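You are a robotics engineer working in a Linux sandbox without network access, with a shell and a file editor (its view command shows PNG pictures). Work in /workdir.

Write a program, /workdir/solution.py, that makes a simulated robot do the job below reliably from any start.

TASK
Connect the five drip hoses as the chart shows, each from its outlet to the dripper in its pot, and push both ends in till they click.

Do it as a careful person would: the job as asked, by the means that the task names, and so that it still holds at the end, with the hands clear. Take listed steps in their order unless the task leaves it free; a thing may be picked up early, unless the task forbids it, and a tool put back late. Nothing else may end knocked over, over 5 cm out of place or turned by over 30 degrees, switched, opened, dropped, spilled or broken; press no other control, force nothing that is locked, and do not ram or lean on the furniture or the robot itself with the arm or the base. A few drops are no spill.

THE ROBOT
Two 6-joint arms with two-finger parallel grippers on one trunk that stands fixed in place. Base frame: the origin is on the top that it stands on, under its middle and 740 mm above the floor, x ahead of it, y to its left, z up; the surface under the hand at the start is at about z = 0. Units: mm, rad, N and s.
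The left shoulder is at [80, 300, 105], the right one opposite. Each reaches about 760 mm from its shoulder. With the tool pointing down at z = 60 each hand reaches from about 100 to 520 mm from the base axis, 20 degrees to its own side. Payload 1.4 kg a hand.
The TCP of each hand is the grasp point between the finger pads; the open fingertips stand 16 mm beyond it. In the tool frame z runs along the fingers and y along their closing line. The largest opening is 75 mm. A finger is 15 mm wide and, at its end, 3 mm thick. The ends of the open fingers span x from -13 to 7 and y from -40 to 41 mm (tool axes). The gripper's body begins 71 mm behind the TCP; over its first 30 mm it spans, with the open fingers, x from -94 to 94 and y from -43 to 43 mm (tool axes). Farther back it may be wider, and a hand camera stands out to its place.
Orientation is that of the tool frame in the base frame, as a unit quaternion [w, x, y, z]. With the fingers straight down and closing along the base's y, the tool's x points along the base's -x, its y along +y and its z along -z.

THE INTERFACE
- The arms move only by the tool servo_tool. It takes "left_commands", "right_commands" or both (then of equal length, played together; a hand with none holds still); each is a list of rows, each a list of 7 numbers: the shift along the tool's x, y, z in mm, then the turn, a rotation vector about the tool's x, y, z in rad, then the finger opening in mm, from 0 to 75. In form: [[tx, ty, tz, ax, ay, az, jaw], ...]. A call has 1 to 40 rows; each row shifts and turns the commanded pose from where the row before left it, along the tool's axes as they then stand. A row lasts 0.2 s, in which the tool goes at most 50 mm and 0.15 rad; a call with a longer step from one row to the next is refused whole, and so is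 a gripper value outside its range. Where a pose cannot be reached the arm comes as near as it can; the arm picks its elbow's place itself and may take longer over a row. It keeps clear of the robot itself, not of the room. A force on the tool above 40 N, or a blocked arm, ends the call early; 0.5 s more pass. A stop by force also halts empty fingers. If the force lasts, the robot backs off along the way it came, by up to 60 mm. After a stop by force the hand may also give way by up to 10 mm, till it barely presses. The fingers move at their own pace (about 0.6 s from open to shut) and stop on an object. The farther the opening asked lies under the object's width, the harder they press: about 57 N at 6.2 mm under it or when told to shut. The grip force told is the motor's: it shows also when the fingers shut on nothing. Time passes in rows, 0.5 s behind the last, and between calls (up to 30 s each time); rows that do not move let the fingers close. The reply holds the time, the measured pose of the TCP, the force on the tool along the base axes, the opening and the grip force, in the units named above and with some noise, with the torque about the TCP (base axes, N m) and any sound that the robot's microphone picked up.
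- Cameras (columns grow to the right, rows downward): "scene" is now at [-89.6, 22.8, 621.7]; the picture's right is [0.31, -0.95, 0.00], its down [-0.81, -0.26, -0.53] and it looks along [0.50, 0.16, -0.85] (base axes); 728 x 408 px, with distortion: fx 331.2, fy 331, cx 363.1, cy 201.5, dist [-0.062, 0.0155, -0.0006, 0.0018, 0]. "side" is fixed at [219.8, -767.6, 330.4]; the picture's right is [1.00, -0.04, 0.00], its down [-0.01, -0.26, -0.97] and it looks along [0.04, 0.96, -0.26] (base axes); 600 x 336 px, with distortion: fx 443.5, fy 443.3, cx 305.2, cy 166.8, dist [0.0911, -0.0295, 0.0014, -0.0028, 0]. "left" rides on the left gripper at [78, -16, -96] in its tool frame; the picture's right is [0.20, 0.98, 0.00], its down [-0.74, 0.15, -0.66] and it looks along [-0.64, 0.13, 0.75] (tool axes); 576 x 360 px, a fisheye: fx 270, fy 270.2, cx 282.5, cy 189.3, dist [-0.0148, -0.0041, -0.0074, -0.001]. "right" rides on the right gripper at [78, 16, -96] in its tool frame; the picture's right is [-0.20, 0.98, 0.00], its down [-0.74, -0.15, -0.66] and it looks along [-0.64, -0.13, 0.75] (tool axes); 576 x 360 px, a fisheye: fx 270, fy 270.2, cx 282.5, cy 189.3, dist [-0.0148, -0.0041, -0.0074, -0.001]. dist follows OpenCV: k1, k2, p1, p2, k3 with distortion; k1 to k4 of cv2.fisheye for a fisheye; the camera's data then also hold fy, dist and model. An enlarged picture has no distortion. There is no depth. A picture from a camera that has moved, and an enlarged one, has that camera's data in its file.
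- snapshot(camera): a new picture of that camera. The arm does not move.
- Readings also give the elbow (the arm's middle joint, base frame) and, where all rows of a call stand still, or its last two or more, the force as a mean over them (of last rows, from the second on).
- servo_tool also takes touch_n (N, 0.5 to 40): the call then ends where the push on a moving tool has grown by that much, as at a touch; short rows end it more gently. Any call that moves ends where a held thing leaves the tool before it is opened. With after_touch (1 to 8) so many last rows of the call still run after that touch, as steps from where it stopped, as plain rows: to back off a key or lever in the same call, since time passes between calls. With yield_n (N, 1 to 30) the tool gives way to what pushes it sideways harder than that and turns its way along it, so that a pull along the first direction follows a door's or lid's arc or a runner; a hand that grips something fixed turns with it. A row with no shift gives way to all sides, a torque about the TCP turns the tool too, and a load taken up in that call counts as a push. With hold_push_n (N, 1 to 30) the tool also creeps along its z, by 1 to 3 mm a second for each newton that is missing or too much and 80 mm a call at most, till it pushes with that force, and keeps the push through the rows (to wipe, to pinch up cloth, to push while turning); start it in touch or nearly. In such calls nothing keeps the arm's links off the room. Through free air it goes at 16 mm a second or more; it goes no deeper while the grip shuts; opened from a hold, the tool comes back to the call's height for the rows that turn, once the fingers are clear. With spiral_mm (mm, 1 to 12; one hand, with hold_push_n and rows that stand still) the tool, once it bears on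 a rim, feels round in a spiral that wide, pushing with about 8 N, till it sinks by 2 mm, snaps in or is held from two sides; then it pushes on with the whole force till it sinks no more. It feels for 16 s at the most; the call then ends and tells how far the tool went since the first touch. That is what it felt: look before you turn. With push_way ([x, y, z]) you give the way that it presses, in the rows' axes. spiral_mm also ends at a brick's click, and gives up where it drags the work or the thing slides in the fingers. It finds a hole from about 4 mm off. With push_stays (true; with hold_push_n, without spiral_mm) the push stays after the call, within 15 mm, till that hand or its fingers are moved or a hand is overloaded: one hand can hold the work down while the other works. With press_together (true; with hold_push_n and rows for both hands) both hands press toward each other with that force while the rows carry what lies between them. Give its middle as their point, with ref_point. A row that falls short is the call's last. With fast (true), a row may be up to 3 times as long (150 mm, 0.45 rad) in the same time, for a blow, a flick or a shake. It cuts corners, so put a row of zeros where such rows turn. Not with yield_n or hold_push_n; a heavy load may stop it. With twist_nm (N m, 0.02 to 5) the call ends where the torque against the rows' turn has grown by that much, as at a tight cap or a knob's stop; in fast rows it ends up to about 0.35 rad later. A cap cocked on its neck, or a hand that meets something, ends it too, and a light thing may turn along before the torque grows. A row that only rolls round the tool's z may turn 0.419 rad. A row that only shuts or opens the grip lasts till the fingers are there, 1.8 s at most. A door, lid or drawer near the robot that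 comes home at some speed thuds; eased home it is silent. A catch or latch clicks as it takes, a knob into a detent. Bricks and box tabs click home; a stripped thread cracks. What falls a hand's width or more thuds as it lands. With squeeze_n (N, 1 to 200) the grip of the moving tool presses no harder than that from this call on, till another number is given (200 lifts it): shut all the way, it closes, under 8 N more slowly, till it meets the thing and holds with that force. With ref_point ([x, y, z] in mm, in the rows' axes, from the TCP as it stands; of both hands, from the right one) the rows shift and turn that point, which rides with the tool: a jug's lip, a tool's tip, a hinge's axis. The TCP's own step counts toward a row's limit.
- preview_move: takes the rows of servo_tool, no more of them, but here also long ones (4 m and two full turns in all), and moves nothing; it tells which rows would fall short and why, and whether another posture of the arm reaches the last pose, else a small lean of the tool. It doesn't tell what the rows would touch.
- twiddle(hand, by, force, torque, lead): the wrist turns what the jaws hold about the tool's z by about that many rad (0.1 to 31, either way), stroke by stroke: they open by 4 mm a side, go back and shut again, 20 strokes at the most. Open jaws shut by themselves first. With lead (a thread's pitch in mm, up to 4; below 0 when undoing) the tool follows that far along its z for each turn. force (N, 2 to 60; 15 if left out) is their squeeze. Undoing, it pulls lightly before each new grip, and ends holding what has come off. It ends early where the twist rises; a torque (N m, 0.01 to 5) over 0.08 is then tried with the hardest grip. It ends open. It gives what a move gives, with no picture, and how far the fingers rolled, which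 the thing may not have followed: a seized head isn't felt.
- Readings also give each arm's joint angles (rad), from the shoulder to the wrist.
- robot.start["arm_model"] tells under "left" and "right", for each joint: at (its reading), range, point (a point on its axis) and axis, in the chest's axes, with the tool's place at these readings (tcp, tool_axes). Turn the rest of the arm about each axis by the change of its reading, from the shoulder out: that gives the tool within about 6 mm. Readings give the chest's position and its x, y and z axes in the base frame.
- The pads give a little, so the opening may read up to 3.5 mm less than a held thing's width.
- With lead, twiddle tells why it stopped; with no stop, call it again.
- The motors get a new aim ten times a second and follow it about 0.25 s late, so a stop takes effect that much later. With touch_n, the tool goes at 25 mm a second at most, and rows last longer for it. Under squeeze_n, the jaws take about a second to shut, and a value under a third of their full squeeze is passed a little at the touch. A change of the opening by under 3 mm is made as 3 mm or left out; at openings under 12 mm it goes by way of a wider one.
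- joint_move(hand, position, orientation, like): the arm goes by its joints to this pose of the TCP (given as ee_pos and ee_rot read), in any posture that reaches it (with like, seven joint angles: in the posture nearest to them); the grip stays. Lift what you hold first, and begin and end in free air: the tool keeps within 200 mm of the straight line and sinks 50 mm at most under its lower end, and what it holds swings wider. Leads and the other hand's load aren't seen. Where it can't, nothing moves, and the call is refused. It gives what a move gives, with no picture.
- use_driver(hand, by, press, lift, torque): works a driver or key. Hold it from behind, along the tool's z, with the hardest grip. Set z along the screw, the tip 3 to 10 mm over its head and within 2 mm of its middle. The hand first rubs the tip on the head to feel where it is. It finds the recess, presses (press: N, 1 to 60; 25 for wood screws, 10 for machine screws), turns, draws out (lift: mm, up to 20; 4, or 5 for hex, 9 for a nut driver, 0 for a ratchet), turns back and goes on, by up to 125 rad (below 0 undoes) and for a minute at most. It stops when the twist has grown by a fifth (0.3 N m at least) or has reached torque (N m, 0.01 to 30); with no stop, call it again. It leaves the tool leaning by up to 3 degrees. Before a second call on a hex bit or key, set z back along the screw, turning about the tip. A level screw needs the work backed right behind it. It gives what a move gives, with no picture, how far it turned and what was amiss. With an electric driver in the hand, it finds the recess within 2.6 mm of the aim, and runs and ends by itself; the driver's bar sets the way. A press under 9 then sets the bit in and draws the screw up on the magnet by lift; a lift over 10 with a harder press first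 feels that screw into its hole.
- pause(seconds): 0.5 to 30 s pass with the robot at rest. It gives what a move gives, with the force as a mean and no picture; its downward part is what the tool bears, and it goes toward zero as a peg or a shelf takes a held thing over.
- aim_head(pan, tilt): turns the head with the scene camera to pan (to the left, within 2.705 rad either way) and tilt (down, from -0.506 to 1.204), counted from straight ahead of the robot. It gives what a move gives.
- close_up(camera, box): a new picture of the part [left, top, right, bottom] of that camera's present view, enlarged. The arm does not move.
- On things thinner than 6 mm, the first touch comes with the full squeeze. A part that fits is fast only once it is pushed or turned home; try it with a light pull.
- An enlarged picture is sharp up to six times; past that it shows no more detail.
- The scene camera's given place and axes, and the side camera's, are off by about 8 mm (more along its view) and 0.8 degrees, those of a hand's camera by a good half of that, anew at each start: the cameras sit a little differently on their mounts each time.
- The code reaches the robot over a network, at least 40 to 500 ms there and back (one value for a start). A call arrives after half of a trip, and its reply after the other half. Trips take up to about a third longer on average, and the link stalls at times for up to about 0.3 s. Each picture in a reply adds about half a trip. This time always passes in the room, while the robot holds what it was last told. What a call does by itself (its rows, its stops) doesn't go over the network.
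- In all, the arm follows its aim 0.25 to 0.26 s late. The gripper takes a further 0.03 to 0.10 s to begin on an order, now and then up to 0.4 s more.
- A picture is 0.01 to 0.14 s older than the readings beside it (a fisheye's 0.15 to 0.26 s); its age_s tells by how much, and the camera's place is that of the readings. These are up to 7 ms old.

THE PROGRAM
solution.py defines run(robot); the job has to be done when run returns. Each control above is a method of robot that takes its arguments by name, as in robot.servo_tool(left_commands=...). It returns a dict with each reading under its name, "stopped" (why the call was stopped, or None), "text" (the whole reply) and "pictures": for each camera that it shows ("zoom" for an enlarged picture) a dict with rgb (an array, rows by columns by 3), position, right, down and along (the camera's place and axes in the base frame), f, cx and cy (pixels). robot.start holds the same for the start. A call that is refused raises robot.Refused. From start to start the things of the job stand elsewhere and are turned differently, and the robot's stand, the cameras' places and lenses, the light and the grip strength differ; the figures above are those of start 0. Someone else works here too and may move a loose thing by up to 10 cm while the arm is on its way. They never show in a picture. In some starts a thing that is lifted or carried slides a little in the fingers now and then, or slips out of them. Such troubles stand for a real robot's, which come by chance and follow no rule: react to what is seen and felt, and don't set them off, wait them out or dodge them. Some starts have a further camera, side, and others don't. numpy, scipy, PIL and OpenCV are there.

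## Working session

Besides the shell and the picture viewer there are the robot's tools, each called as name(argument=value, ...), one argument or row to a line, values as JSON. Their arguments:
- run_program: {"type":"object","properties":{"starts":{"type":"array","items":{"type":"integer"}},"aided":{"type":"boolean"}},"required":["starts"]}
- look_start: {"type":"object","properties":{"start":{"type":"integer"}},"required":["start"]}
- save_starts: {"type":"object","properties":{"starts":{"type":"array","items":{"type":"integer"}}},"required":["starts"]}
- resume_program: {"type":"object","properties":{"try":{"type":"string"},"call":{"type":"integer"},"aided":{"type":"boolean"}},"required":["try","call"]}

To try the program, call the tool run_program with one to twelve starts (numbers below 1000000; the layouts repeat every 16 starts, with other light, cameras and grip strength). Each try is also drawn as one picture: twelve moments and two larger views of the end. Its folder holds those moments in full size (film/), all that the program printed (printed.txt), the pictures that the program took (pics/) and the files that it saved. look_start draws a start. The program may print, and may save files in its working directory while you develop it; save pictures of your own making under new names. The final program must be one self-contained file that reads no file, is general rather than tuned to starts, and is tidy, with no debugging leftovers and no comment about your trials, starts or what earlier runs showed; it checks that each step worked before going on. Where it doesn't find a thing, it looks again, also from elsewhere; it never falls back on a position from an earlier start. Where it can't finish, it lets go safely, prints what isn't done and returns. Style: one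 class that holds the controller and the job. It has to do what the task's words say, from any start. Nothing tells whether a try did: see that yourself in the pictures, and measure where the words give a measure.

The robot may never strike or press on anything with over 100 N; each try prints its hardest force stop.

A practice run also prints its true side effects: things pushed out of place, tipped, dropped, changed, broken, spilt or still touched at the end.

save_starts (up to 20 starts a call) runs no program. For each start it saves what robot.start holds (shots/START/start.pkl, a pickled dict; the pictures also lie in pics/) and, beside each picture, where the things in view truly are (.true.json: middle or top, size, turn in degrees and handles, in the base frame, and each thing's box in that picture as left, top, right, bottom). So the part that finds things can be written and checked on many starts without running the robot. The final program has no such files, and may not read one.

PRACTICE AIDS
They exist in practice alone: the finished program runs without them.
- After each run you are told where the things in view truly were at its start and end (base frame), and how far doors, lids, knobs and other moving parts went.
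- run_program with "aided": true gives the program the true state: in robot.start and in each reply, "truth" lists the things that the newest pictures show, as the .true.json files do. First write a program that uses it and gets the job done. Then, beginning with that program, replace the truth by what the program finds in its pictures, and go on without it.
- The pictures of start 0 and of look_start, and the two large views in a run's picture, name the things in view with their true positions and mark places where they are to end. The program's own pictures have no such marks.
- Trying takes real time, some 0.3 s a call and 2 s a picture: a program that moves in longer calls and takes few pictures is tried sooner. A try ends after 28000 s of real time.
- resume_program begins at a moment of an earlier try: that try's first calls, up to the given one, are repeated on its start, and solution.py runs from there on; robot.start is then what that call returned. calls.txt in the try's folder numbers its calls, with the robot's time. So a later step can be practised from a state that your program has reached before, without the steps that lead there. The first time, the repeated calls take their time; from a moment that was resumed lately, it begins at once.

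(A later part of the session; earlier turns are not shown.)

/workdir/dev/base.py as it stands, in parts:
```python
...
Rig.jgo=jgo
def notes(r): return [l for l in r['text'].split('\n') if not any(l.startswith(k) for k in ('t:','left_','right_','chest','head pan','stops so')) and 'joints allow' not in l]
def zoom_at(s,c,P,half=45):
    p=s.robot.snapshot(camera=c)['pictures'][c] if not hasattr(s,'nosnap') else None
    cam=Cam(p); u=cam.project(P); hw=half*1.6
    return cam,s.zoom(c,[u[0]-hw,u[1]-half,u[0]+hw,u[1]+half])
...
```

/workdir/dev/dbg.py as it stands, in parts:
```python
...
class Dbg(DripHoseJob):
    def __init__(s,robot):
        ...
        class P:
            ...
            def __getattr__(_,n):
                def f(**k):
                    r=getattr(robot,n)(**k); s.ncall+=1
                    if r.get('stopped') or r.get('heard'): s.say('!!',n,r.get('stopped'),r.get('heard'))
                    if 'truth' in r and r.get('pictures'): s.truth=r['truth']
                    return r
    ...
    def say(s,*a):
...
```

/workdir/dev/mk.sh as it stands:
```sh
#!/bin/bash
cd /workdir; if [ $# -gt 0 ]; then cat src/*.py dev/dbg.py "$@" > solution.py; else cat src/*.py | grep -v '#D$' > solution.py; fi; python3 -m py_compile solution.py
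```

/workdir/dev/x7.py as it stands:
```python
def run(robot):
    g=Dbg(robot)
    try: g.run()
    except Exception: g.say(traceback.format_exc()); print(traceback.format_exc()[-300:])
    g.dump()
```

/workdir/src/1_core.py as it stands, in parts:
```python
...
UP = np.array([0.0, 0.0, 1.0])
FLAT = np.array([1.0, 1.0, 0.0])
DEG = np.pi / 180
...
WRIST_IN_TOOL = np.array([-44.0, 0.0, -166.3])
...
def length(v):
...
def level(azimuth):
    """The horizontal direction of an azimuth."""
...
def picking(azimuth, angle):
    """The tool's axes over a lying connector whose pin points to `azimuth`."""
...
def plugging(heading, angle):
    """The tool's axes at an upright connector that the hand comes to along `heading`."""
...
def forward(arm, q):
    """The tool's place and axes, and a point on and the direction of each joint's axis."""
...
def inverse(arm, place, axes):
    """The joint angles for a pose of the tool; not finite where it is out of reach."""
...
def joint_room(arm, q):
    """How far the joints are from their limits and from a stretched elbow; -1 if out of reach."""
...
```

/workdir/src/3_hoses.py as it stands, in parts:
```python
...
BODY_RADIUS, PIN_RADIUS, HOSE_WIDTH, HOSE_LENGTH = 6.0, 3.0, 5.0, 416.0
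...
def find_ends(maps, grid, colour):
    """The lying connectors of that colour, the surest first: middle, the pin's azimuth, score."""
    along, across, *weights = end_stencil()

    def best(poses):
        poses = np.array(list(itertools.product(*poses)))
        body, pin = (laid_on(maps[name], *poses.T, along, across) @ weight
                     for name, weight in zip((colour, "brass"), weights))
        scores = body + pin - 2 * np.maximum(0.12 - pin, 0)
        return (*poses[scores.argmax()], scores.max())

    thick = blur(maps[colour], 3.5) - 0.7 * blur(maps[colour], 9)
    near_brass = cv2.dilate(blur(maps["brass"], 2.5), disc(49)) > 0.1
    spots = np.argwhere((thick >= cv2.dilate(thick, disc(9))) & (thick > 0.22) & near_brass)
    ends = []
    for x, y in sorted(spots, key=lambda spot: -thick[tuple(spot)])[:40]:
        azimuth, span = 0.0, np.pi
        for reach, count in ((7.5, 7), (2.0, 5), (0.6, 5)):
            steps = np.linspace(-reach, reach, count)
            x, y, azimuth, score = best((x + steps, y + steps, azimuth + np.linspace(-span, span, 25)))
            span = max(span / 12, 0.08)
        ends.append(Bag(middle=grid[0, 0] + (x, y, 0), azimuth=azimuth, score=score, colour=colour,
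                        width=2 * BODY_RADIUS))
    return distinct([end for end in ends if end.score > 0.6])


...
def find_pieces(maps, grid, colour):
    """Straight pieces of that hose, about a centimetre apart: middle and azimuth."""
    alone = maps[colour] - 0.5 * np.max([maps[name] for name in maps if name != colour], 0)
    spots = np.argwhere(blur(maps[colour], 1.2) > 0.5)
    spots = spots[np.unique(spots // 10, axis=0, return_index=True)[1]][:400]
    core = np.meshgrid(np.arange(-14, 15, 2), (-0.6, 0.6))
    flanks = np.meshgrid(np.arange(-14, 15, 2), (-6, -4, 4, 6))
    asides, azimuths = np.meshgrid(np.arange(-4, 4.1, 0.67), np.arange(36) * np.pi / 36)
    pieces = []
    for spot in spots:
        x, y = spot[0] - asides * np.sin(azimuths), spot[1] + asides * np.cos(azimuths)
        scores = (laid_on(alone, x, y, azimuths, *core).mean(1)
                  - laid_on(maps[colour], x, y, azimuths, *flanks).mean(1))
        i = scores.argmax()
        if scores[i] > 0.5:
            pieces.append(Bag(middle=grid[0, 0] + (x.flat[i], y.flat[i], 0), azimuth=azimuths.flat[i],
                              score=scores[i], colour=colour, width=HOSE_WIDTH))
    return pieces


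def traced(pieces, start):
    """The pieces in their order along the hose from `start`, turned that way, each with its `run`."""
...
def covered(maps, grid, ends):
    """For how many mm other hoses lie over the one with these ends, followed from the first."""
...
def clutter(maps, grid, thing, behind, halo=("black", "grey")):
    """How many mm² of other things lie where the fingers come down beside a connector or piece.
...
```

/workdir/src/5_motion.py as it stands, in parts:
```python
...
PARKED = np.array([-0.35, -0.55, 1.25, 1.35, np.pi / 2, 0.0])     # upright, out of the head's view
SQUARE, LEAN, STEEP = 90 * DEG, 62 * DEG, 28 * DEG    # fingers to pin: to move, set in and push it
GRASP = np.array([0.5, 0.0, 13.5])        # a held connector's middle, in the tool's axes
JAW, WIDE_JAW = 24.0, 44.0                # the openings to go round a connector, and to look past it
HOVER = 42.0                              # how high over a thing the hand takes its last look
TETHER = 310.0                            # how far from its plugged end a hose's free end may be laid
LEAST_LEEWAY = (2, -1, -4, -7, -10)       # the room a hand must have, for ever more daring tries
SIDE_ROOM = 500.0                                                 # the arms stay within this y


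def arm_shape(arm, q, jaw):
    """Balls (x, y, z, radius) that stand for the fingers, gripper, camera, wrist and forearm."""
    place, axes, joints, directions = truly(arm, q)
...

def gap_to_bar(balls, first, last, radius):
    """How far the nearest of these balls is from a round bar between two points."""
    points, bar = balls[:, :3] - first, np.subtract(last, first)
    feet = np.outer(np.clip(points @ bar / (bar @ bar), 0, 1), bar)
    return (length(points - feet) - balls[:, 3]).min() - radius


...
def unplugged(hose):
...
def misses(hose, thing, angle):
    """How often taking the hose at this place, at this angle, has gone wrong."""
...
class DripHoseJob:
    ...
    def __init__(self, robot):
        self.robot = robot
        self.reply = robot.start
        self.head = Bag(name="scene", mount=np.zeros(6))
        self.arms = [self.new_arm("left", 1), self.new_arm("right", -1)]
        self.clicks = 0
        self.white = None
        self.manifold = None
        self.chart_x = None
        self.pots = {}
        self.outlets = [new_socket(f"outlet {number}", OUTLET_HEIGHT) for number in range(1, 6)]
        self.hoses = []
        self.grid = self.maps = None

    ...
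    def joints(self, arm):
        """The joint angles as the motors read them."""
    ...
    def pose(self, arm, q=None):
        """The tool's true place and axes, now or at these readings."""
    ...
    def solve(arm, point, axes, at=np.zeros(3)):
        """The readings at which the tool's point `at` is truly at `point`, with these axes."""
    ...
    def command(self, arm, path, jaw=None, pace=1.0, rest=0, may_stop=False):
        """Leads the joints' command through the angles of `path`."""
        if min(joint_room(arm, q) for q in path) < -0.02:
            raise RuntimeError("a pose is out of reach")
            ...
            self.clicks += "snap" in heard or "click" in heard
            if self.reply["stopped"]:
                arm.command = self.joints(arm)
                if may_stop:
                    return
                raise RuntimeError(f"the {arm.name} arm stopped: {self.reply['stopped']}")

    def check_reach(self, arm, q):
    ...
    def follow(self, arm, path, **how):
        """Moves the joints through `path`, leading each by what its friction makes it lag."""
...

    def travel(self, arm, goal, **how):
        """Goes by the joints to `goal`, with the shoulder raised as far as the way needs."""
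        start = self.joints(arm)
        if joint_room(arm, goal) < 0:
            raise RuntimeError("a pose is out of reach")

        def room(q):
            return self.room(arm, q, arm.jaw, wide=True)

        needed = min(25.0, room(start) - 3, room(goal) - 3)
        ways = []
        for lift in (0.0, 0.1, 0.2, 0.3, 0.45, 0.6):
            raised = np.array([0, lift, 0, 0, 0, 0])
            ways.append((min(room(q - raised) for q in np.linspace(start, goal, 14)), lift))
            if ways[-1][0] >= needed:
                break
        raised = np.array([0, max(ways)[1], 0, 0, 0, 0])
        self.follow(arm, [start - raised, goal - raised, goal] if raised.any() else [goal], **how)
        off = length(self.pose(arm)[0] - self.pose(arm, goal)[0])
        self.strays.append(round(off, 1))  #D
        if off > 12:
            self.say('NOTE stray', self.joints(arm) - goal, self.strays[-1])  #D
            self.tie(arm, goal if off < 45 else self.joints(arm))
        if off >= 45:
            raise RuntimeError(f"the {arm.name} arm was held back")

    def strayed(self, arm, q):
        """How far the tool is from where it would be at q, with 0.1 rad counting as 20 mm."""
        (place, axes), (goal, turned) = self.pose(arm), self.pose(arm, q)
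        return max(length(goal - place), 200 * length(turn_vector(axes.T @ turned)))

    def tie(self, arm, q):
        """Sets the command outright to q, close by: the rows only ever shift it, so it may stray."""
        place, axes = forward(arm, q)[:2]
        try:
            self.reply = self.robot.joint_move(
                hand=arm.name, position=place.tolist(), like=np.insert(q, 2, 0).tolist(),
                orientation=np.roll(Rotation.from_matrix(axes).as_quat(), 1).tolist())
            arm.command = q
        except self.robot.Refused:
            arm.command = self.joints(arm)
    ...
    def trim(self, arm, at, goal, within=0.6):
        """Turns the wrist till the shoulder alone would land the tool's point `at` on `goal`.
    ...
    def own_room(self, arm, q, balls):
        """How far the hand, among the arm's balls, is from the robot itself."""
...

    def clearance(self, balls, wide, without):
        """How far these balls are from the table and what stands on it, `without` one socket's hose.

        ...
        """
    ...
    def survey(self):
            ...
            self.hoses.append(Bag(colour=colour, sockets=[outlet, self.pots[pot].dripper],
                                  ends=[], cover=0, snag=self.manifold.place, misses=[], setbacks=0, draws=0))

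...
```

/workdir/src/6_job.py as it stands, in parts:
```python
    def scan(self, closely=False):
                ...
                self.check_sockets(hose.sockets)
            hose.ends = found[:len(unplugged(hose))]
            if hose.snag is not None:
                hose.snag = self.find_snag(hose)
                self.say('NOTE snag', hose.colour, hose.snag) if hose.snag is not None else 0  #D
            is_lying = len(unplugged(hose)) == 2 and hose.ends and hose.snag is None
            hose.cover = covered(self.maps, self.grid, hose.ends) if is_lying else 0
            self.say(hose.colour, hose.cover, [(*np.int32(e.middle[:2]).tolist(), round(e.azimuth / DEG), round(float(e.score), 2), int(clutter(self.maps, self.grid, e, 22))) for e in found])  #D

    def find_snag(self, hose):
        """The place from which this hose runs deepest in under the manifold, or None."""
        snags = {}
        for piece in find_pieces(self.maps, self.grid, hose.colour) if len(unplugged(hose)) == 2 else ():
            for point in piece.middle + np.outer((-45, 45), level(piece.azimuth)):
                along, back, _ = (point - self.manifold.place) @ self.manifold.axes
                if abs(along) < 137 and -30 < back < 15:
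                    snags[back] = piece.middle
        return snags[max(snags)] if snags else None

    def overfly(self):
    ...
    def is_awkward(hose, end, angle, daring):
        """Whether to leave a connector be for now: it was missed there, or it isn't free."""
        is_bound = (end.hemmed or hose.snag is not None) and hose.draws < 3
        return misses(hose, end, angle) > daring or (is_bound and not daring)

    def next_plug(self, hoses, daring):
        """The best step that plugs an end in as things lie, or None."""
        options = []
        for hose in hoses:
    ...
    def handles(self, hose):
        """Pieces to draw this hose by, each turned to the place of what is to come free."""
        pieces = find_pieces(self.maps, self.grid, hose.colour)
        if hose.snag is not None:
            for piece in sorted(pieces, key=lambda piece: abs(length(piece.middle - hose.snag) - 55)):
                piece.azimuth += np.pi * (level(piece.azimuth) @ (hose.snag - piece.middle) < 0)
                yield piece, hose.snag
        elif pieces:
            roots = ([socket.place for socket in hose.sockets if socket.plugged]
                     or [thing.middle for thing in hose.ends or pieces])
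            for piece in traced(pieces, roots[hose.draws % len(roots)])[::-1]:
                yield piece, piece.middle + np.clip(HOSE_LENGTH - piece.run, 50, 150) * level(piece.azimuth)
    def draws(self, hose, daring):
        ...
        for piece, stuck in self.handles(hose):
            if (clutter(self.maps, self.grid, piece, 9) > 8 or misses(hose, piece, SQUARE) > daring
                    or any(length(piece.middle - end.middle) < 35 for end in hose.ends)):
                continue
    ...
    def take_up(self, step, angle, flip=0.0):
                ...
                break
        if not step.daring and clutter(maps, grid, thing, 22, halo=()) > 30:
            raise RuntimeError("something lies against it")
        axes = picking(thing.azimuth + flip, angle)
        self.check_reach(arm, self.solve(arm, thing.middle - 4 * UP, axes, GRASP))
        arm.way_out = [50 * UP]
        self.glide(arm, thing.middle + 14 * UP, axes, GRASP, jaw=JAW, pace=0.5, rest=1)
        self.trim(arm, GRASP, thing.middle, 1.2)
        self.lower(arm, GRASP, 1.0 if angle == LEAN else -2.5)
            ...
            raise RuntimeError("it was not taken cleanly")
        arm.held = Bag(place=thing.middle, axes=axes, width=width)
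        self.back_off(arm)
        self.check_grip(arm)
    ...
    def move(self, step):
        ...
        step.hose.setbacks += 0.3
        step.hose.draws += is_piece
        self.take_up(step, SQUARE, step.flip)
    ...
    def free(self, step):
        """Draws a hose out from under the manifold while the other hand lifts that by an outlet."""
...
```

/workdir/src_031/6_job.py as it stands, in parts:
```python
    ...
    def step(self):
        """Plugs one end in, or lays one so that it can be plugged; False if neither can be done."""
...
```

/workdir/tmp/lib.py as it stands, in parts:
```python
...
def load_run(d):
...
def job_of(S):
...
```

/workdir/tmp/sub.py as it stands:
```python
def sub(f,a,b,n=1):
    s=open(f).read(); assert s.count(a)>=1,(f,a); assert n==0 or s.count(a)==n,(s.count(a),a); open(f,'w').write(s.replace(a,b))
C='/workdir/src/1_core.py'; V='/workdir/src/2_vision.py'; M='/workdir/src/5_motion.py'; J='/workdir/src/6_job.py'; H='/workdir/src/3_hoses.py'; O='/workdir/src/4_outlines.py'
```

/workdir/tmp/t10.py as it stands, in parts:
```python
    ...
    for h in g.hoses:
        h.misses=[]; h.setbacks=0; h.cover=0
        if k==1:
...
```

View /workdir/tmp/a.png

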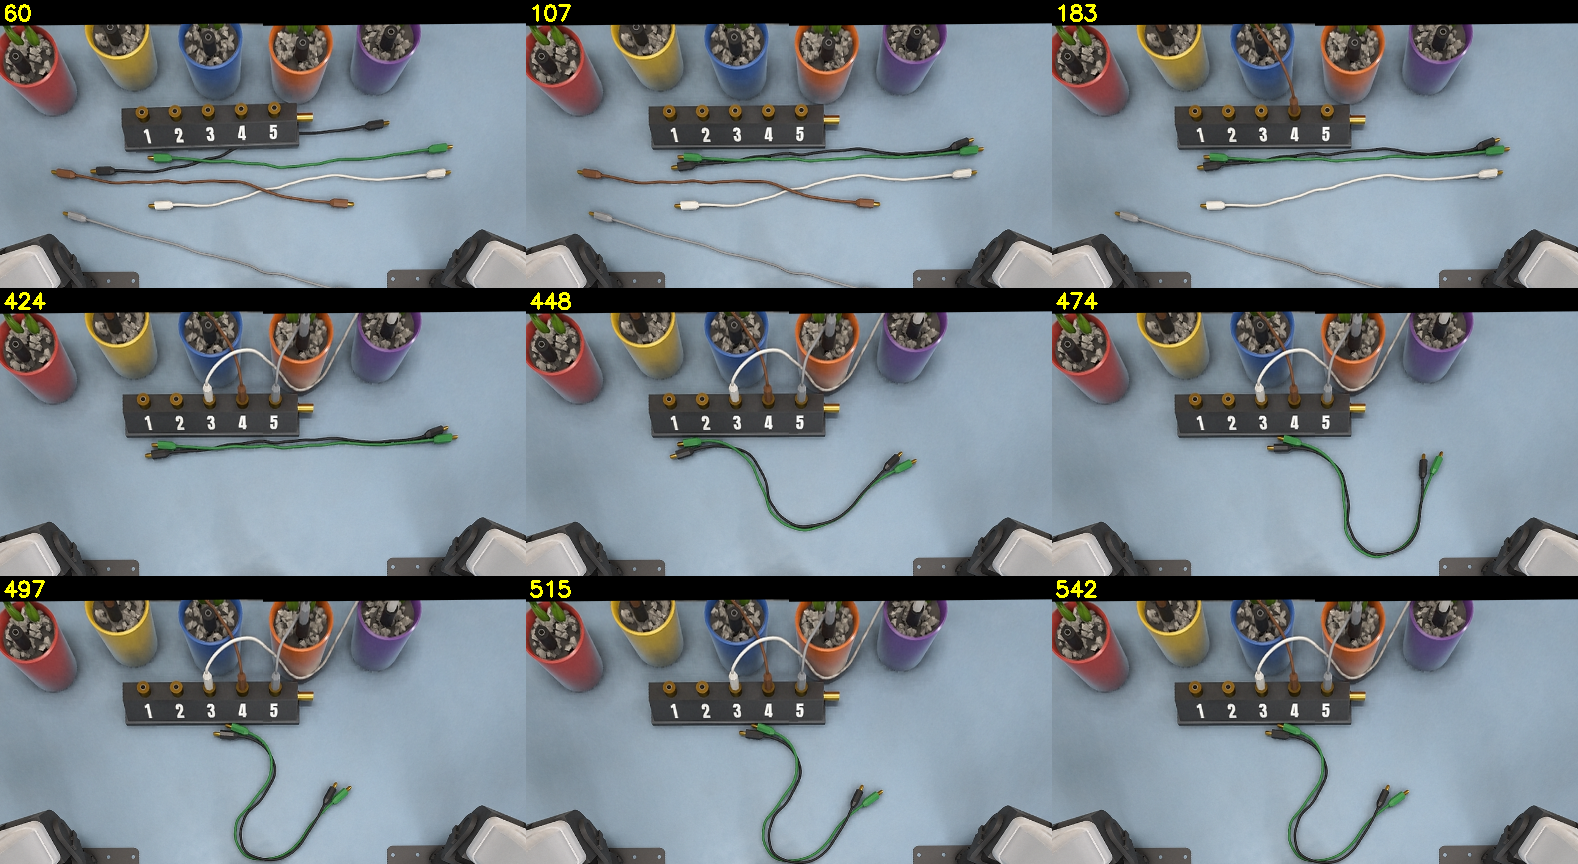

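```bash
cd /workdir; rm -rf src_052; cp -r src src_052; python3 - <<'E'
exec(open('tmp/sub.py').read())
s=open(M).read()
a=s.index('    def travel(self'); b=s.index('    def strayed(self')
s=s[:a]+'''    def travel(self, arm, goal, **how):
        """Goes by the joints to `goal`; where something holds the arm back, it returns the way it came."""
        if joint_room(arm, goal) < 0:
            raise RuntimeError("a pose is out of reach")
        way = self.route(arm, self.joints(arm), goal)
        try:
            self.follow(arm, way[1:], **how)
            off = length(self.pose(arm)[0] - self.pose(arm, goal)[0])
            self.strays.append(round(off, 1))  #D
            self.say('NOTE stray', self.joints(arm) - goal, off) if off > 12 else 0  #D
            if off > 45:
                raise RuntimeError(f"the {arm.name} arm was held back")
        except RuntimeError:
            self.catches.append(self.pose(arm)[0])
            legs = [length(np.linspace(*leg, 20) - self.joints(arm)).min() for leg in zip(way, way[1:])]
            self.follow(arm, way[np.argmin(legs)::-1], pace=0.6)
            raise
        if off > 12:
            self.tie(arm, goal)

    def route(self, arm, start, goal):
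        """The readings to go through from `start` to `goal`, so as to keep clearest of everything."""
        outs, ins = ([(self.hazard(arm, q, via), via) for via in retreats(arm, q)] for q in (start, goal))
        least, way = np.inf, None
        for (out, first), (into, last) in sorted(itertools.product(outs, ins), key=lambda x: x[0][0] + x[1][0]):
            hazard = out + into + self.hazard(arm, first, last) if out + into < least else np.inf
            if hazard < least:
                least, way = hazard, [start, first, last, goal]
        return way

    def hazard(self, arm, first, last):
        """The length of the way between two readings, each mm weighed by what the arm may meet there."""
        span = length((last - first) * (350, 350, 300, 200, 150, 80))
        weights = []
        for q in np.linspace(first, last, 2 * int(span / 50) + 3)[1::2]:
            balls = arm_shape(arm, q, arm.jaw)
            tip, hard = balls[0, :3], min(self.clearance(balls), self.own_room(arm, q, balls))
            weight = 1 + max(30 - hard, 0) ** 2 / 2 + max(20 - self.clearance(balls, wide=True), 0)
            if self.manifold:                          # plugged hoses loop anywhere behind its front
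                back = (balls[:, :3] - self.manifold.place) @ self.manifold.axes[:, 1]
                weight += max((np.minimum(back + 60, LOOP_Z - balls[:, 2]) + balls[:, 3]).max(), 0) / 2
            weight += sum(max(120 - length(tip - place), 0) for place in self.catches)
            for place, slack in arm.held.tethers if arm.held else ():
                weight += 5 * max(length(tip - place) - slack, 0)
            weights.append(weight)
        return span * np.mean(weights)

'''+s[b:]
open(M,'w').write(s)
sub(M,'def clearance(self, balls, wide, without):','def clearance(self, balls, wide=False, without=None):')
sub(M,'''SIDE_ROOM = 500.0                                                 # the arms stay within this y
''','''SIDE_ROOM = 500.0                         # the arms stay within this y
LOOP_Z = 240.0                            # how high a plugged hose may loop
# How far a hand may be drawn toward the robot and up, on its way to or from a pose.
RETREATS = [(0, 70), (60, 50), (0, 150), (70, 140), (130, 90), (40, 240), (140, 200)]
''')
sub(M,'''def gap_to_bar(''','''def retreats(arm, q):
    """The readings q, and those with the hand drawn back from there, turned as little as can be."""
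    place, axes = forward(arm, q)[:2]
    places = [place + (-back, 0, up) for back, up in RETREATS]
    poses = [np.clip(inverse(arm, place, axes), *(arm.limits + (0.05, -0.05)).T) for place in places
             if length((place + axes @ WRIST_IN_TOOL - arm.base) * FLAT) > 110]
    return [q] + [pose for pose in poses if joint_room(arm, pose) > 0.04]


def gap_to_bar(''')
sub(M,'''        self.clicks = 0
''','''        self.clicks = 0
        self.catches = []                              # the places where an arm was held back
''')
sub(M,'''            if self.reply["stopped"]:
                arm.command = self.joints(arm)
                if may_stop:
                    return
                raise RuntimeError(f"the {arm.name} arm stopped: {self.reply['stopped']}")
''','''            if self.reply["stopped"] or "as far as the arm can" in self.reply["text"]:
                arm.command = self.joints(arm)
                if may_stop or (not self.reply["stopped"] and self.strayed(arm, path[-1]) < 15):
                    return
                raise RuntimeError(f"the {arm.name} arm stopped: {self.reply['stopped'] or 'out of reach'}")
''')
sub(H,'''                        width=2 * BODY_RADIUS))''','''                        width=2 * BODY_RADIUS, run=HOSE_LENGTH))''')
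sub(H,'''score=scores[i], colour=colour, width=HOSE_WIDTH))''','''score=scores[i], colour=colour, width=HOSE_WIDTH, run=0.0))''')
sub(J,'''        arm.held = Bag(place=thing.middle, axes=axes, width=width)
''','''        tethers = [(socket.place, 0.85 * step.thing.run) for socket in hose.sockets if socket.plugged]
        arm.held = Bag(place=thing.middle, axes=axes, width=width, tethers=tethers)
''')
sub('dev/dbg.py',"                    if 'truth' in r and","                    for l in r['text'].split('\\n'):\n                        if n=='servo_tool' and 'row ' in l and not r.get('stopped'): s.say('!! short',l[:300])\n                    if 'truth' in r and")
E
cat > tmp/t14.py <<'E'
exec(open('/workdir/tmp/lib.py').read())
S=load_run('/workdir/runs/052_start234'); g=job_of(S); m=g.manifold
def show(arm,a,b):
    arm.jaw=44; arm.held=None
    t=time.time(); way=g.route(arm,a,b); print('%.2fs'%(time.time()-t),[np.int32(forward(arm,q)[0]).tolist() for q in way],'direct %.0f'%g.hazard(arm,a,b),[round(g.hazard(arm,*l)) for l in zip(way,way[1:])])
    print('  back/z',[(int((Q:=((B:=arm_shape(arm,x,44))[:,:3]-m.place)@m.axes)[0,1]),int(Q[0,2]),int((np.minimum(Q[:,1]+60,LOOP_Z-Q[:,2])+B[:,3]).max())) for l in zip(way,way[1:]) if length(l[0]-l[1])>0 for x in np.linspace(*l,6)[1:]])
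L,R=g.arms
q=g.solve(R,np.array([274.7,-192.2,6+HOVER]),picking(-86*DEG,LEAN),GRASP); show(R,PARKED,q)
q2=g.solve(R,g.outlets[1].place+70*UP-60*level(.17)+19*UP,plugging(.17,LEAN),GRASP); show(R,q,q2); show(R,q2,PARKED)
q=g.solve(L,np.array([247,262,6+HOVER]),picking(94*DEG,LEAN),GRASP); show(L,PARKED,q)
q2=g.solve(L,g.pots['blue'].dripper.place+70*UP-60*level(-.17)+19*UP,plugging(-.17,LEAN),GRASP); show(L,q,q2); show(L,q2,PARKED)
q=g.solve(L,np.array([201.6,-50,6+HOVER]),picking(-138*DEG,LEAN),GRASP); show(L,PARKED,q); show(L,q,q2)
q=g.solve(L,np.array([140,160,6+HOVER]),picking(172*DEG,LEAN),GRASP); show(L,PARKED,q); show(L,q,q2)
E
python3 tmp/t14.py
```

```text
0.07s [[235, -364, 406], [235, -364, 406], [170, -148, 127], [282, -194, 67]] direct 67393 [0, 2057, 5730]
  back/z [(-55, 337, -94), (-37, 270, -23), (-53, 207, 15), (-95, 153, 13), (-147, 110, -61), (-122, 99, -29), (-98, 88, 1), (-75, 75, 32), (-53, 62, 62), (-33, 48, 91)]
0.14s [[282, -194, 67], [170, -148, 127], [266, 58, 208], [266, 58, 138]] direct 55827 [5730, 327, 578]
  back/z [(-53, 62, 62), (-75, 75, 32), (-98, 88, 1), (-122, 99, -29), (-147, 110, -61), (-122, 119, -39), (-102, 130, -13), (-84, 146, -3), (-69, 168, -2), (-56, 196, 9), (-56, 182, 9), (-56, 168, 10), (-56, 154, 10), (-56, 140, 9), (-57, 126, 9)]
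0.08s [[266, 58, 138], [196, 58, 278], [235, -364, 406], [235, -364, 406]] direct 5738 [408, 749, 0]
  back/z [(-70, 153, -3), (-85, 180, -18), (-100, 208, -33), (-115, 236, -48), (-129, 263, -63), (-44, 290, -50), (-4, 318, -78), (-8, 347, -107), (-47, 376, -125), (-106, 405, -146)]
0.09s [[235, 363, 406], [235, 363, 406], [189, 249, 112], [249, 249, 62]] direct 56133 [0, 6321, 5699]
  back/z [(-38, 302, -62), (-48, 229, 10), (-80, 168, 33), (-120, 125, 44), (-153, 100, 16), (-141, 90, 31), (-129, 80, 45), (-117, 70, 60), (-105, 59, 75), (-93, 48, 89)]
0.15s [[249, 249, 62], [189, 249, 112], [252, 33, 341], [322, 33, 201]] direct 45819 [5699, 2848, 2442]
  back/z [(-105, 59, 75), (-117, 70, 60), (-129, 80, 45), (-141, 90, 31), (-153, 100, 16), (-120, 116, 16), (-93, 143, 21), (-74, 184, 20), (-63, 242, -3), (-61, 315, -75), (-46, 289, -49), (-32, 261, -21), (-17, 232, 7), (-4, 203, 36), (7, 174, 65)]
0.06s [[322, 33, 201], [322, 33, 271], [235, 363, 406], [235, 363, 406]] direct 3405 [1757, 566, 0]
  back/z [(8, 188, 51), (8, 202, 37), (8, 216, 23), (8, 230, 9), (7, 244, -4), (48, 277, -18), (58, 309, -51), (37, 338, -80), (-4, 362, -103), (-57, 381, -122)]
0.07s [[235, 363, 406], [235, 363, 406], [73, -53, 152], [203, -53, 62]] direct 39890 [0, 1469, 7825]
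  back/z [(-9, 346, -87), (-6, 306, -38), (-51, 259, 0), (-135, 203, 14), (-244, 137, -41), (-219, 121, -10), (-193, 104, 19), (-167, 86, 40), (-141, 67, 62), (-115, 48, 86)]
0.15s [[203, -53, 62], [73, -53, 152], [322, 33, 351], [322, 33, 201]] direct 48703 [7825, 286, 1973]
  back/z [(-141, 67, 62), (-167, 86, 40), (-193, 104, 19), (-219, 121, -10), (-244, 137, -41), (-199, 160, -30), (-147, 188, -7), (-92, 225, -7), (-38, 270, -18), (7, 324, -55), (11, 297, -52), (12, 268, -28), (12, 238, 1), (11, 206, 33), (7, 174, 65)]
0.08s [[235, 363, 406], [235, 363, 406], [115, 103, 174], [145, 155, 56]] direct 14910 [0, 875, 4820]
  back/z [(-36, 331, -82), (-47, 283, -29), (-87, 239, -3), (-148, 200, 7), (-221, 166, -26), (-210, 141, -8), (-201, 116, 24), (-194, 92, 58), (-191, 69, 89), (-190, 48, 96)]
0.19s [[145, 155, 56], [115, 103, 174], [322, 33, 351], [322, 33, 201]] direct 35510 [4820, 852, 1973]
  back/z [(-191, 69, 89), (-194, 92, 58), (-201, 116, 24), (-210, 141, -8), (-221, 166, -26), (-172, 167, 11), (-119, 184, 4), (-69, 217, 16), (-25, 265, -25), (7, 324, -55), (11, 297, -52), (12, 268, -28), (12, 238, 1), (11, 206, 33), (7, 174, 65)]
```

```bash
cd /workdir; python3 - <<'E'
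exec(open('tmp/sub.py').read())
sub(M,'''            for place, slack in arm.held.tethers if arm.held else ():
                weight += 5 * max(length(tip - place) - slack, 0)
''','''            if arm.held:                               # the hose is neither hoisted nor pulled taut
                weight += max(tip[2] - 190, 0)
                weight += sum(5 * max(length(tip - place) - slack, 0) for place, slack in arm.held.tethers)
''')
sub(M,'ends=[], cover=0,','ends=[], pieces=[], cover=0,')
sub(J,'''            hose.ends = found[:len(unplugged(hose))]
            if hose.snag is not None:
                hose.snag = self.find_snag(hose)
                self.say('NOTE snag', hose.colour, hose.snag) if hose.snag is not None else 0  #D
            is_lying = len(unplugged(hose)) == 2 and hose.ends and hose.snag is None
            hose.cover = covered(self.maps, self.grid, hose.ends) if is_lying else 0
            self.say(hose.colour, hose.cover, [(*np.int32(e.middle[:2]).tolist(), round(e.azimuth / DEG), round(float(e.score), 2), int(clutter(self.maps, self.grid, e, 22))) for e in found])  #D
''','''            hose.ends = found[:len(unplugged(hose))]
            hose.pieces = find_pieces(self.maps, self.grid, hose.colour) if unplugged(hose) else []
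        for hose in self.hoses:
            hose.cover = 0
            if hose.snag is not None:
                hose.snag = self.find_snag(hose)
            if hose.snag is not None:
                self.say('NOTE snag', hose.colour, hose.snag)  #D
                hose.cover = 10 * self.neighbours(hose, hose.snag, 55)
            elif len(unplugged(hose)) == 2 and hose.ends:
                hose.cover = covered(self.maps, self.grid, hose.ends)
            self.say(hose.colour, hose.cover, [(*np.int32(e.middle[:2]).tolist(), round(e.azimuth / DEG), round(float(e.score), 2), int(clutter(self.maps, self.grid, e, 22))) for e in hose.ends])  #D

    def neighbours(self, hose, place, radius):
        """How many pieces of other hoses lie this near to a place."""
        return sum(length(piece.middle - place) < radius
                   for other in self.hoses if other is not hose for piece in other.pieces)
''')
sub(J,'for piece in find_pieces(self.maps, self.grid, hose.colour) if len(unplugged(hose)) == 2 else ():','for piece in hose.pieces if len(unplugged(hose)) == 2 else ():')
sub(J,'''        pieces = find_pieces(self.maps, self.grid, hose.colour)
        if hose.snag is not None:
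            for piece in sorted(pieces,''','''        if hose.snag is not None:
            for piece in sorted(hose.pieces,''')
sub(J,'''        elif pieces:
''','''        elif hose.pieces:
''')
sub(J,'for thing in hose.ends or pieces])','for thing in hose.ends or hose.pieces])')
sub(J,'traced(pieces, roots','traced(hose.pieces, roots')
sub(J,'''            if (clutter(self.maps, self.grid, piece, 9) > 8 or misses(hose, piece, SQUARE) > daring
''','''            if (clutter(self.maps, self.grid, piece, 9) > 8 or self.neighbours(hose, piece.middle, 13)
                    or misses(hose, piece, SQUARE) > daring
''')
sub(J,'''        """Whether to leave a connector be for now: it was missed there, or it isn't free."""
        is_bound = (end.hemmed or hose.snag is not None) and hose.draws < 3
        return misses(hose, end, angle) > daring or (is_bound and not daring)
''','''        """Whether to leave a connector be for now: it was missed there, or it isn't free.

        One that is hemmed in is by turns drawn out by its hose and picked out from straight above.
        """
        hemmed = end.hemmed * (2 if angle == LEAN else hose.draws % 2 == 0)
        return max(misses(hose, end, angle), hemmed, hose.snag is not None and hose.draws < 3) > daring
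''')
sub(J,'''        if not step.daring and clutter(maps, grid, thing, 22, halo=()) > 30:
            raise RuntimeError("something lies against it")
''','''        is_hemmed = finder is find_ends and clutter(maps, grid, thing, 22, halo=()) > 30
        if is_hemmed and angle == LEAN and not step.daring:
            raise RuntimeError("something lies against it")
''')
sub(J,'GRASP, jaw=JAW, pace=0.5, rest=1)','GRASP, jaw=NARROW_JAW if is_hemmed else JAW, pace=0.5, rest=1)')
sub(J,'self.trim(arm, GRASP, thing.middle, 1.2)','self.trim(arm, GRASP, thing.middle, 0.7 if is_hemmed else 1.2)')
sub(J,'step.hose.draws += is_piece','step.hose.draws += is_piece or step.thing.hemmed')
sub(M,'''JAW, WIDE_JAW = 24.0, 44.0                # the openings to go round a connector, and to look past it
''','''JAW, WIDE_JAW = 24.0, 44.0                # the openings to go round a connector, and to look past it
NARROW_JAW = 15.5                         # the opening to get in between it and its neighbours
''')
sub('dev/dbg.py','h.cover=0','h.cover=0; h.pieces=[]')
E
python3 tmp/t10.py 051_start208,051_start209,051_start210,051_start212,051_start216,051_start218,052_start226 1; grep -h ' shut' runs/05[12]*/log.txt | awk '{for(i=1;i<=NF;i++) if($i=="w") print $(i+1)}' | sort -n | uniq -c | tr '\n' ' '; grep -E 'shut|==' runs/052_start226/log.txt | tail -14 | cut -c1-150
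```

```text
051_start208 [('green', 0, 2, False), ('black', 0, 2, False), ('white', 20, 1, False), ('brown', 0, 2, False), ('grey', 14, 2, False)] 3.3s ('brown', 'right', 'plug', 'PLUG', 'outlet 4', array([ 305. , -190.1,    6. ]), 10)
051_start209 [('green', 0, 2, False), ('black', np.int64(150), 2, True), ('white', 0, 2, False), ('brown', 5, 2, False), ('grey', 0, 2, False)] 3.2s ('green', 'left', 'plug', 'PLUG', 'outlet 1', array([275.4, 157.5,   6. ]), -10)
051_start210 [('green', 0, 2, False), ('black', np.int64(70), 2, True), ('white', 12, 2, False), ('brown', 0, 2, False), ('grey', 0, 2, False)] 2.9s ('brown', 'right', 'plug', 'PLUG', 'outlet 4', array([ 195.3, -128.5,    6. ]), 10)
051_start212 [('green', 0, 2, False), ('black', 0, 2, False), ('white', 1, 2, False), ('brown', 0, 2, False), ('grey', 4, 2, False)] 3.4s ('white', 'left', 'plug', 'PLUG', 'outlet 3', array([183.7, 112.2,   6. ]), -10)
051_start216 [('green', 30, 2, False), ('black', 0, 2, False), ('white', 0, 2, False), ('brown', 0, 2, False), ('grey', 2, 2, False)] 3.3s ('white', 'left', 'plug', 'PLUG', 'outlet 3', array([203. , 329.2,   6. ]), -10)
051_start218 [('green', 0, 2, False), ('black', 0, 2, False), ('white', 0, 1, False), ('brown', 0, 2, False), ('grey', 27, 2, False)] 3.2s ('brown', 'right', 'plug', 'PLUG', 'outlet 4', array([ 192.7, -174. ,    6. ]), 10)
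052_start226 [('green', 0, 2, False), ('black', np.int64(40), 2, True), ('white', 13, 2, False), ('brown', 0, 2, False), ('grey', 0, 2, False)] 2.9s ('brown', 'right', 'plug', 'PLUG', 'outlet 4', array([ 194.4, -127.5,    6. ]), 10)
      1 1.1       2 1.5       1 1.6       1 1.8       2 1.9       2 2.0       1 2.2       2 2.3       5 2.5       1 10.4       3 10.8      10 10.9      69 11.0      33 11.1      26 11.2      10 11.3       1 11.5 [424 596] == green right MOVE [ 273.3 -233.2    6. ] 5.0 [ 220.  -125.5    6. ] -70
[434 612] shut off [-4.2 -2.3 -8.8] w 2.5 F [-1.0, 0.4, 0.7]
[448 629] == green left MOVE [268.8 100.1   6. ] 5.0 [265.  -20.5   6. ] 81
[460 646] shut off [-1.4  2.  -7.3] w 2.5 F [-0.9, 1.3, 0.1]
[474 663] == black right MOVE [ 180.1 -169.9    6. ] 5.0 [130.  -65.5   6. ] -47
[483 676] shut off [-5.7 -3.4 -8. ] w 2.5 F [-1.9, 0.3, 2.8]
[497 693] == green left MOVE [141.4 -95.1   6. ] 5.0 [280.   -5.5   6. ] -130
[507 709] shut off [-0.8  3.  -3. ] w 11.2 F [-1.4, 3.2, 2.2]
[515 718] == green left PLUG outlet 1 [275.7  42.8   6. ] -10
[524 734] == green right PLUG outlet 1 [ 166.  -135.3    6. ] 40
[533 750] == green left MOVE [275.7  42.8   6. ] 12.0 [215.  279.5   6. ] 83
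[542 766] == green right MOVE [ 166.  -135.3    6. ] 12.0 [ 200.  -365.5    6. ] -101
    self.say('==', step.hose.colour, step.arm.name, *(('PLUG', step.socket.name, step.thing and step.thing.middle, round(step.heading / DEG)) if hasat
    if a[0]=='==' and (s.nfail>=getattr(s,'maxfail',5) or s.nstep>26): raise KeyError('dev abort')
```

```bash
cd /workdir; sed -i "s/getattr(s,'maxfail',5)/getattr(s,'maxfail',7)/" dev/dbg.py; dev/mk.sh dev/x7.py
```

```text
(no output)
```

run_program(
  starts=[242,250,225,224,248,239],
  aided=true,
)

```text
start 242: the program ran to its end; ended at 1608 s after 829 calls; force stops 0; side effects: dl manifold tipped; dl manifold was pushed out of place; picture: runs/054_start242/film.png
truly, at the start (base frame, mm): green drip hose middle [273.0, -61.0, 3.0]; green hose connector middle [276.0, 165.0, 6.0], turned -173.0 degrees; green hose connector middle [289.0, -287.0, 6.0], turned -174.0 degrees; black drip hose middle [292.0, 36.0, 3.0]; black hose connector middle [256.0, 257.0, 6.0], turned -177.0 degrees; black hose connector middle [328.0, -186.0, 6.0], turned -172.0 degrees; white drip hose middle [229.0, -59.0, 3.0]; white hose connector middle [200.0, 164.0, 6.0], turned -174.0 degrees; white hose connector middle [248.0, -283.0, 6.0], turned -172.0 degrees; brown drip hose middle [232.0, 95.0, 4.0]; brown hose connector middle [252.0, 320.0, 6.0], turned 174.0 degrees; brown hose connector middle [201.0, -128.0, 6.0], turned 177.0 degrees; grey drip hose middle [120.0, 84.0, 3.0]; grey hose connector middle [183.0, 301.0, 6.0], turned 163.0 degrees; grey hose connector middle [57.0, -134.0, 6.0], turned 163.0 degrees; red orchid pot middle [387.0, 339.0, 74.0], turned -90.0 degrees
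truly, at the end (base frame, mm): green drip hose middle [418.0, 132.0, 73.0]; green hose connector middle [398.0, 74.0, 107.0], turned 60.0 degrees; green hose connector middle [387.0, 160.0, 28.0], turned -120.0 degrees; black drip hose middle [240.0, 112.0, 23.0]; black hose connector middle [380.0, 118.0, 12.0], turned -61.0 degrees; black hose connector middle [90.0, -8.0, 6.0], turned -83.0 degrees; white drip hose middle [396.0, -65.0, 49.0]; white hose connector middle [357.0, 65.0, 29.0], turned -58.0 degrees; white hose connector middle [397.0, -178.0, 107.0], turned -170.0 degrees; brown drip hose middle [441.0, 122.0, 104.0]; brown hose connector middle [407.0, 209.0, 107.0], turned -9.0 degrees; brown hose connector middle [342.0, 17.0, 28.0], turned -158.0 degrees; grey drip hose middle [432.0, -65.0, 123.0]; grey hose connector middle [327.0, -30.0, 30.0], turned -48.0 degrees; grey hose connector middle [386.0, -55.0, 109.0], turned -167.0 degrees; red orchid pot middle [387.0, 339.0, 74.0], turned -90.0 degrees
The grey hose: the left arm does not get there.
The grey hose: the left arm does not get there.
The black hose: the right arm stopped: out of reach.
The black hose: it did not stay in outlet 2.
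The black hose: it is not where it was seen.
The black hose: there is no room to take it.
The black hose: it is not where it was seen.
^^^^^^^^^^^^^^^^^^^^^^^^^^^^^^^^^^^^^^^
  File "solution.py", line 1797, in say
    if a[0]=='==' and (s.nfail>=getattr(s,'maxfail',7) or s.nstep>26): raise KeyError('dev abort')
                                                                       ^^^^^^^^^^^^^^^^^^^^^^^^^^^
KeyError: 'dev abort'

start 250: the program ran to its end; ended at 956 s after 589 calls; force stops 1, the hardest at 40 N; side effects: none; picture: runs/054_start250/film.png
truly, at the start (base frame, mm): green drip hose middle [225.0, -73.0, 4.0]; green hose connector middle [233.0, 153.0, 6.0], turned 176.0 degrees; green hose connector middle [196.0, -296.0, 6.0], turned 177.0 degrees; black drip hose middle [263.0, 34.0, 3.0]; black hose connector middle [250.0, 260.0, 6.0], turned -177.0 degrees; black hose connector middle [275.0, -192.0, 6.0], turned -177.0 degrees; white drip hose middle [124.0, 115.0, 3.0]; white hose connector middle [149.0, 340.0, 6.0], turned 173.0 degrees; white hose connector middle [98.0, -110.0, 6.0], turned 173.0 degrees; brown drip hose middle [194.0, 53.0, 4.0]; brown hose connector middle [194.0, 280.0, 6.0], turned -179.0 degrees; brown hose connector middle [193.0, -173.0, 6.0], turned -168.0 degrees; grey drip hose middle [199.0, -104.0, 3.0]; grey hose connector middle [143.0, 115.0, 6.0], turned -164.0 degrees; grey hose connector middle [254.0, -324.0, 6.0], turned -165.0 degrees; red orchid pot middle [333.0, 309.0, 74.0], turned -73.0 degrees
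truly, at the end (base frame, mm): green drip hose middle [427.0, 99.0, 149.0]; green hose connector middle [322.0, 133.0, 53.0], turned -11.0 degrees; green hose connector middle [395.0, 24.0, 107.0], turned -170.0 degrees; black drip hose middle [382.0, 208.0, 141.0]; black hose connector middle [314.0, 304.0, 107.0], turned 58.0 degrees; black hose connector middle [324.0, 83.0, 53.0], turned -169.0 degrees; white drip hose middle [395.0, -98.0, 144.0]; white hose connector middle [326.0, 33.0, 53.0], turned -146.0 degrees; white hose connector middle [351.0, -230.0, 107.0], turned -81.0 degrees; brown drip hose middle [435.0, 40.0, 139.0]; brown hose connector middle [403.0, 137.0, 107.0], turned -10.0 degrees; brown hose connector middle [327.0, -17.0, 53.0], turned -171.0 degrees; grey drip hose middle [408.0, -149.0, 114.0]; grey hose connector middle [401.0, -102.0, 107.0], turned -40.0 degrees; grey hose connector middle [329.0, -67.0, 53.0], turned -172.0 degrees; red orchid pot middle [333.0, 310.0, 74.0], turned -73.0 degrees
The black hose: a pose is out of reach.

start 225: the program ran to its end; ended at 785 s after 530 calls; force stops 0; side effects: none; picture: runs/054_start225/film.png
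truly, at the start (base frame, mm): green drip hose middle [296.0, -71.0, 3.0]; green hose connector middle [284.0, 155.0, 6.0], turned -178.0 degrees; green hose connector middle [307.0, -297.0, 6.0], turned -178.0 degrees; black drip hose middle [379.0, -10.0, 6.0]; black hose connector middle [405.0, 208.0, 6.0], turned 175.0 degrees; black hose connector middle [369.0, -221.0, 7.0], turned -39.0 degrees; white drip hose middle [263.0, 47.0, 3.0]; white hose connector middle [232.0, 271.0, 6.0], turned -173.0 degrees; white hose connector middle [283.0, -179.0, 6.0], turned 178.0 degrees; brown drip hose middle [343.0, -79.0, 3.0]; brown hose connector middle [323.0, 146.0, 6.0], turned -178.0 degrees; brown hose connector middle [363.0, -305.0, 6.0], turned 176.0 degrees; grey drip hose middle [199.0, -7.0, 3.0]; grey hose connector middle [140.0, 211.0, 6.0], turned -165.0 degrees; grey hose connector middle [258.0, -226.0, 6.0], turned -165.0 degrees; red orchid pot middle [489.0, 232.0, 74.0], turned -72.0 degrees
truly, at the end (base frame, mm): green drip hose middle [501.0, -26.0, 83.0]; green hose connector middle [434.0, 84.0, 53.0], turned -12.0 degrees; green hose connector middle [494.0, -27.0, 107.0], turned -170.0 degrees; black drip hose middle [432.0, 32.0, 73.0]; black hose connector middle [401.0, 160.0, 6.0], turned 176.0 degrees; black hose connector middle [431.0, 34.0, 53.0], turned -169.0 degrees; white drip hose middle [513.0, -137.0, 143.0]; white hose connector middle [429.0, -16.0, 53.0], turned -11.0 degrees; white hose connector middle [488.0, -279.0, 107.0], turned -170.0 degrees; brown drip hose middle [499.0, 21.0, 86.0]; brown hose connector middle [505.0, 99.0, 108.0], turned -11.0 degrees; brown hose connector middle [427.0, -66.0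, 53.0], turned -170.0 degrees; grey drip hose middle [526.0, -116.0, 153.0]; grey hose connector middle [496.0, -149.0, 107.0], turned 10.0 degrees; grey hose connector middle [425.0, -116.0, 53.0], turned -169.0 degrees
The black hose: it was not taken cleanly.
The black hose: it was not taken cleanly.
The black hose: it was not taken cleanly.
The black hose: it was not taken cleanly.
The black hose: it was not taken cleanly.
Not done: the black hose is not clicked into the red pot.

start 224: the program ran to its end; ended at 1009 s after 602 calls; force stops 0; side effects: none; picture: runs/054_start224/film.png
truly, at the start (base frame, mm): green drip hose middle [222.0, 130.0, 3.0]; green hose connector middle [216.0, 356.0, 6.0], turned -179.0 degrees; green hose connector middle [226.0, -96.0, 6.0], turned -172.0 degrees; black drip hose middle [290.0, 157.0, 3.0]; black hose connector middle [266.0, 382.0, 6.0], turned -175.0 degrees; black hose connector middle [313.0, -69.0, 6.0], turned -175.0 degrees; white drip hose middle [122.0, 111.0, 3.0]; white hose connector middle [154.0, 335.0, 6.0], turned 171.0 degrees; white hose connector middle [90.0, -114.0, 6.0], turned 172.0 degrees; brown drip hose middle [288.0, 37.0, 3.0]; brown hose connector middle [268.0, 263.0, 6.0], turned -175.0 degrees; brown hose connector middle [308.0, -188.0, 6.0], turned -175.0 degrees; grey drip hose middle [196.0, 32.0, 3.0]; grey hose connector middle [122.0, 246.0, 6.0], turned -89.0 degrees; grey hose connector middle [262.0, -184.0, 6.0], turned -164.0 degrees; red orchid pot middle [406.0, 342.0, 74.0], turned -89.0 degrees
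truly, at the end (base frame, mm): green drip hose middle [411.0, 69.0, 93.0]; green hose connector middle [382.0, 179.0, 54.0], turned -10.0 degrees; green hose connector middle [456.0, 86.0, 107.0], turned 170.0 degrees; black drip hose middle [361.0, 215.0, 114.0]; black hose connector middle [379.0, 129.0, 53.0], turned -10.0 degrees; black hose connector middle [385.0, 342.0, 107.0], turned -99.0 degrees; white drip hose middle [430.0, -68.0, 146.0]; white hose connector middle [377.0, 80.0, 53.0], turned -10.0 degrees; white hose connector middle [394.0, -174.0, 107.0], turned -169.0 degrees; brown drip hose middle [418.0, 125.0, 89.0]; brown hose connector middle [446.0, 200.0, 107.0], turned -9.0 degrees; brown hose connector middle [375.0, 30.0, 53.0], turned -169.0 degrees; grey drip hose middle [453.0, 11.0, 162.0]; grey hose connector middle [447.0, -51.0, 107.0], turned 56.0 degrees; grey hose connector middle [373.0, -20.0, 53.0], turned -169.0 degrees; red orchid pot middle [406.0, 343.0, 74.0], turned -89.0 degrees

start 248: the program ran to its end; ended at 936 s after 543 calls; force stops 0; side effects: none; picture: runs/054_start248/film.png
truly, at the start (base frame, mm): green drip hose middle [345.0, -47.0, 3.0]; green hose connector middle [291.0, 173.0, 6.0], turned -167.0 degrees; green hose connector middle [398.0, -267.0, 6.0], turned -169.0 degrees; black drip hose middle [364.0, 21.0, 3.0]; black hose connector middle [353.0, 247.0, 6.0], turned -178.0 degrees; black hose connector middle [374.0, -205.0, 6.0], turned -108.0 degrees; white drip hose middle [210.0, 103.0, 4.0]; white hose connector middle [201.0, 328.0, 6.0], turned -174.0 degrees; white hose connector middle [235.0, -120.0, 6.0], turned -166.0 degrees; brown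 drip hose middle [293.0, 97.0, 3.0]; brown hose connector middle [260.0, 321.0, 6.0], turned -171.0 degrees; brown hose connector middle [326.0, -128.0, 6.0], turned -171.0 degrees; grey drip hose middle [228.0, 5.0, 3.0]; grey hose connector middle [243.0, 229.0, 6.0], turned 178.0 degrees; grey hose connector middle [208.0, -219.0, 6.0], turned 180.0 degrees; red orchid pot middle [432.0, 291.0, 74.0], turned -85.0 degrees
truly, at the end (base frame, mm): green drip hose middle [509.0, 87.0, 75.0]; green hose connector middle [496.0, 25.0, 109.0], turned 159.0 degrees; green hose connector middle [413.0, 122.0, 53.0], turned -160.0 degrees; black drip hose middle [469.0, 217.0, 100.0]; black hose connector middle [416.0, 72.0, 53.0], turned -11.0 degrees; black hose connector middle [415.0, 289.0, 107.0], turned 170.0 degrees; white drip hose middle [512.0, -112.0, 115.0]; white hose connector middle [420.0, 22.0, 53.0], turned -10.0 degrees; white hose connector middle [477.0, -239.0, 107.0], turned -170.0 degrees; brown drip hose middle [532.0, 68.0, 123.0]; brown hose connector middle [510.0, 139.0, 107.0], turned -10.0 degrees; brown hose connector middle [424.0, -28.0, 53.0], turned -170.0 degrees; grey drip hose middle [496.0, -159.0, 125.0]; grey hose connector middle [427.0, -77.0, 53.0], turned -11.0 degrees; grey hose connector middle [495.0, -120.0, 107.0], turned -170.0 degrees; red orchid pot middle [434.0, 291.0, 74.0], turned -85.0 degrees
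The black hose: something lies against it.

start 239: the program ran to its end; ended at 845 s after 547 calls; force stops 0; side effects: none; picture: runs/054_start239/film.png
truly, at the start (base frame, mm): green drip hose middle [311.0, 114.0, 3.0]; green hose connector middle [338.0, 339.0, 6.0], turned 173.0 degrees; green hose connector middle [285.0, -111.0, 6.0], turned 173.0 degrees; black drip hose middle [360.0, 6.0, 3.0]; black hose connector middle [346.0, 233.0, 6.0], turned -177.0 degrees; black hose connector middle [375.0, -220.0, 6.0], turned -180.0 degrees; white drip hose middle [168.0, 33.0, 3.0]; white hose connector middle [208.0, 257.0, 6.0], turned 169.0 degrees; white hose connector middle [128.0, -190.0, 6.0], turned 169.0 degrees; brown drip hose middle [374.0, 63.0, 3.0]; brown hose connector middle [388.0, 289.0, 6.0], turned 178.0 degrees; brown hose connector middle [363.0, -163.0, 6.0], turned -101.0 degrees; grey drip hose middle [268.0, 100.0, 3.0]; grey hose connector middle [286.0, 326.0, 6.0], turned 175.0 degrees; grey hose connector middle [249.0, -125.0, 6.0], turned 175.0 degrees; purple orchid pot middle [460.0, -236.0, 74.0], turned -103.0 degrees
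truly, at the end (base frame, mm): green drip hose middle [515.0, 48.0, 140.0]; green hose connector middle [418.0, 135.0, 53.0], turned -10.0 degrees; green hose connector middle [496.0, 30.0, 107.0], turned 159.0 degrees; black drip hose middle [507.0, 206.0, 109.0]; black hose connector middle [417.0, 85.0, 53.0], turned -10.0 degrees; black hose connector middle [499.0, 284.0, 107.0], turned 170.0 degrees; white drip hose middle [487.0, -100.0, 128.0]; white hose connector middle [416.0, 35.0, 53.0], turned -10.0 degrees; white hose connector middle [442.0, -231.0, 107.0], turned -169.0 degrees; brown drip hose middle [504.0, 61.0, 167.0]; brown hose connector middle [496.0, 167.0, 108.0], turned 79.0 degrees; brown hose connector middle [416.0, -15.0, 53.0], turned -170.0 degrees; grey drip hose middle [522.0, -107.0, 135.0]; grey hose connector middle [415.0, -65.0, 53.0], turned -11.0 degrees; grey hose connector middle [494.0, -100.0, 107.0], turned -169.0 degrees
```

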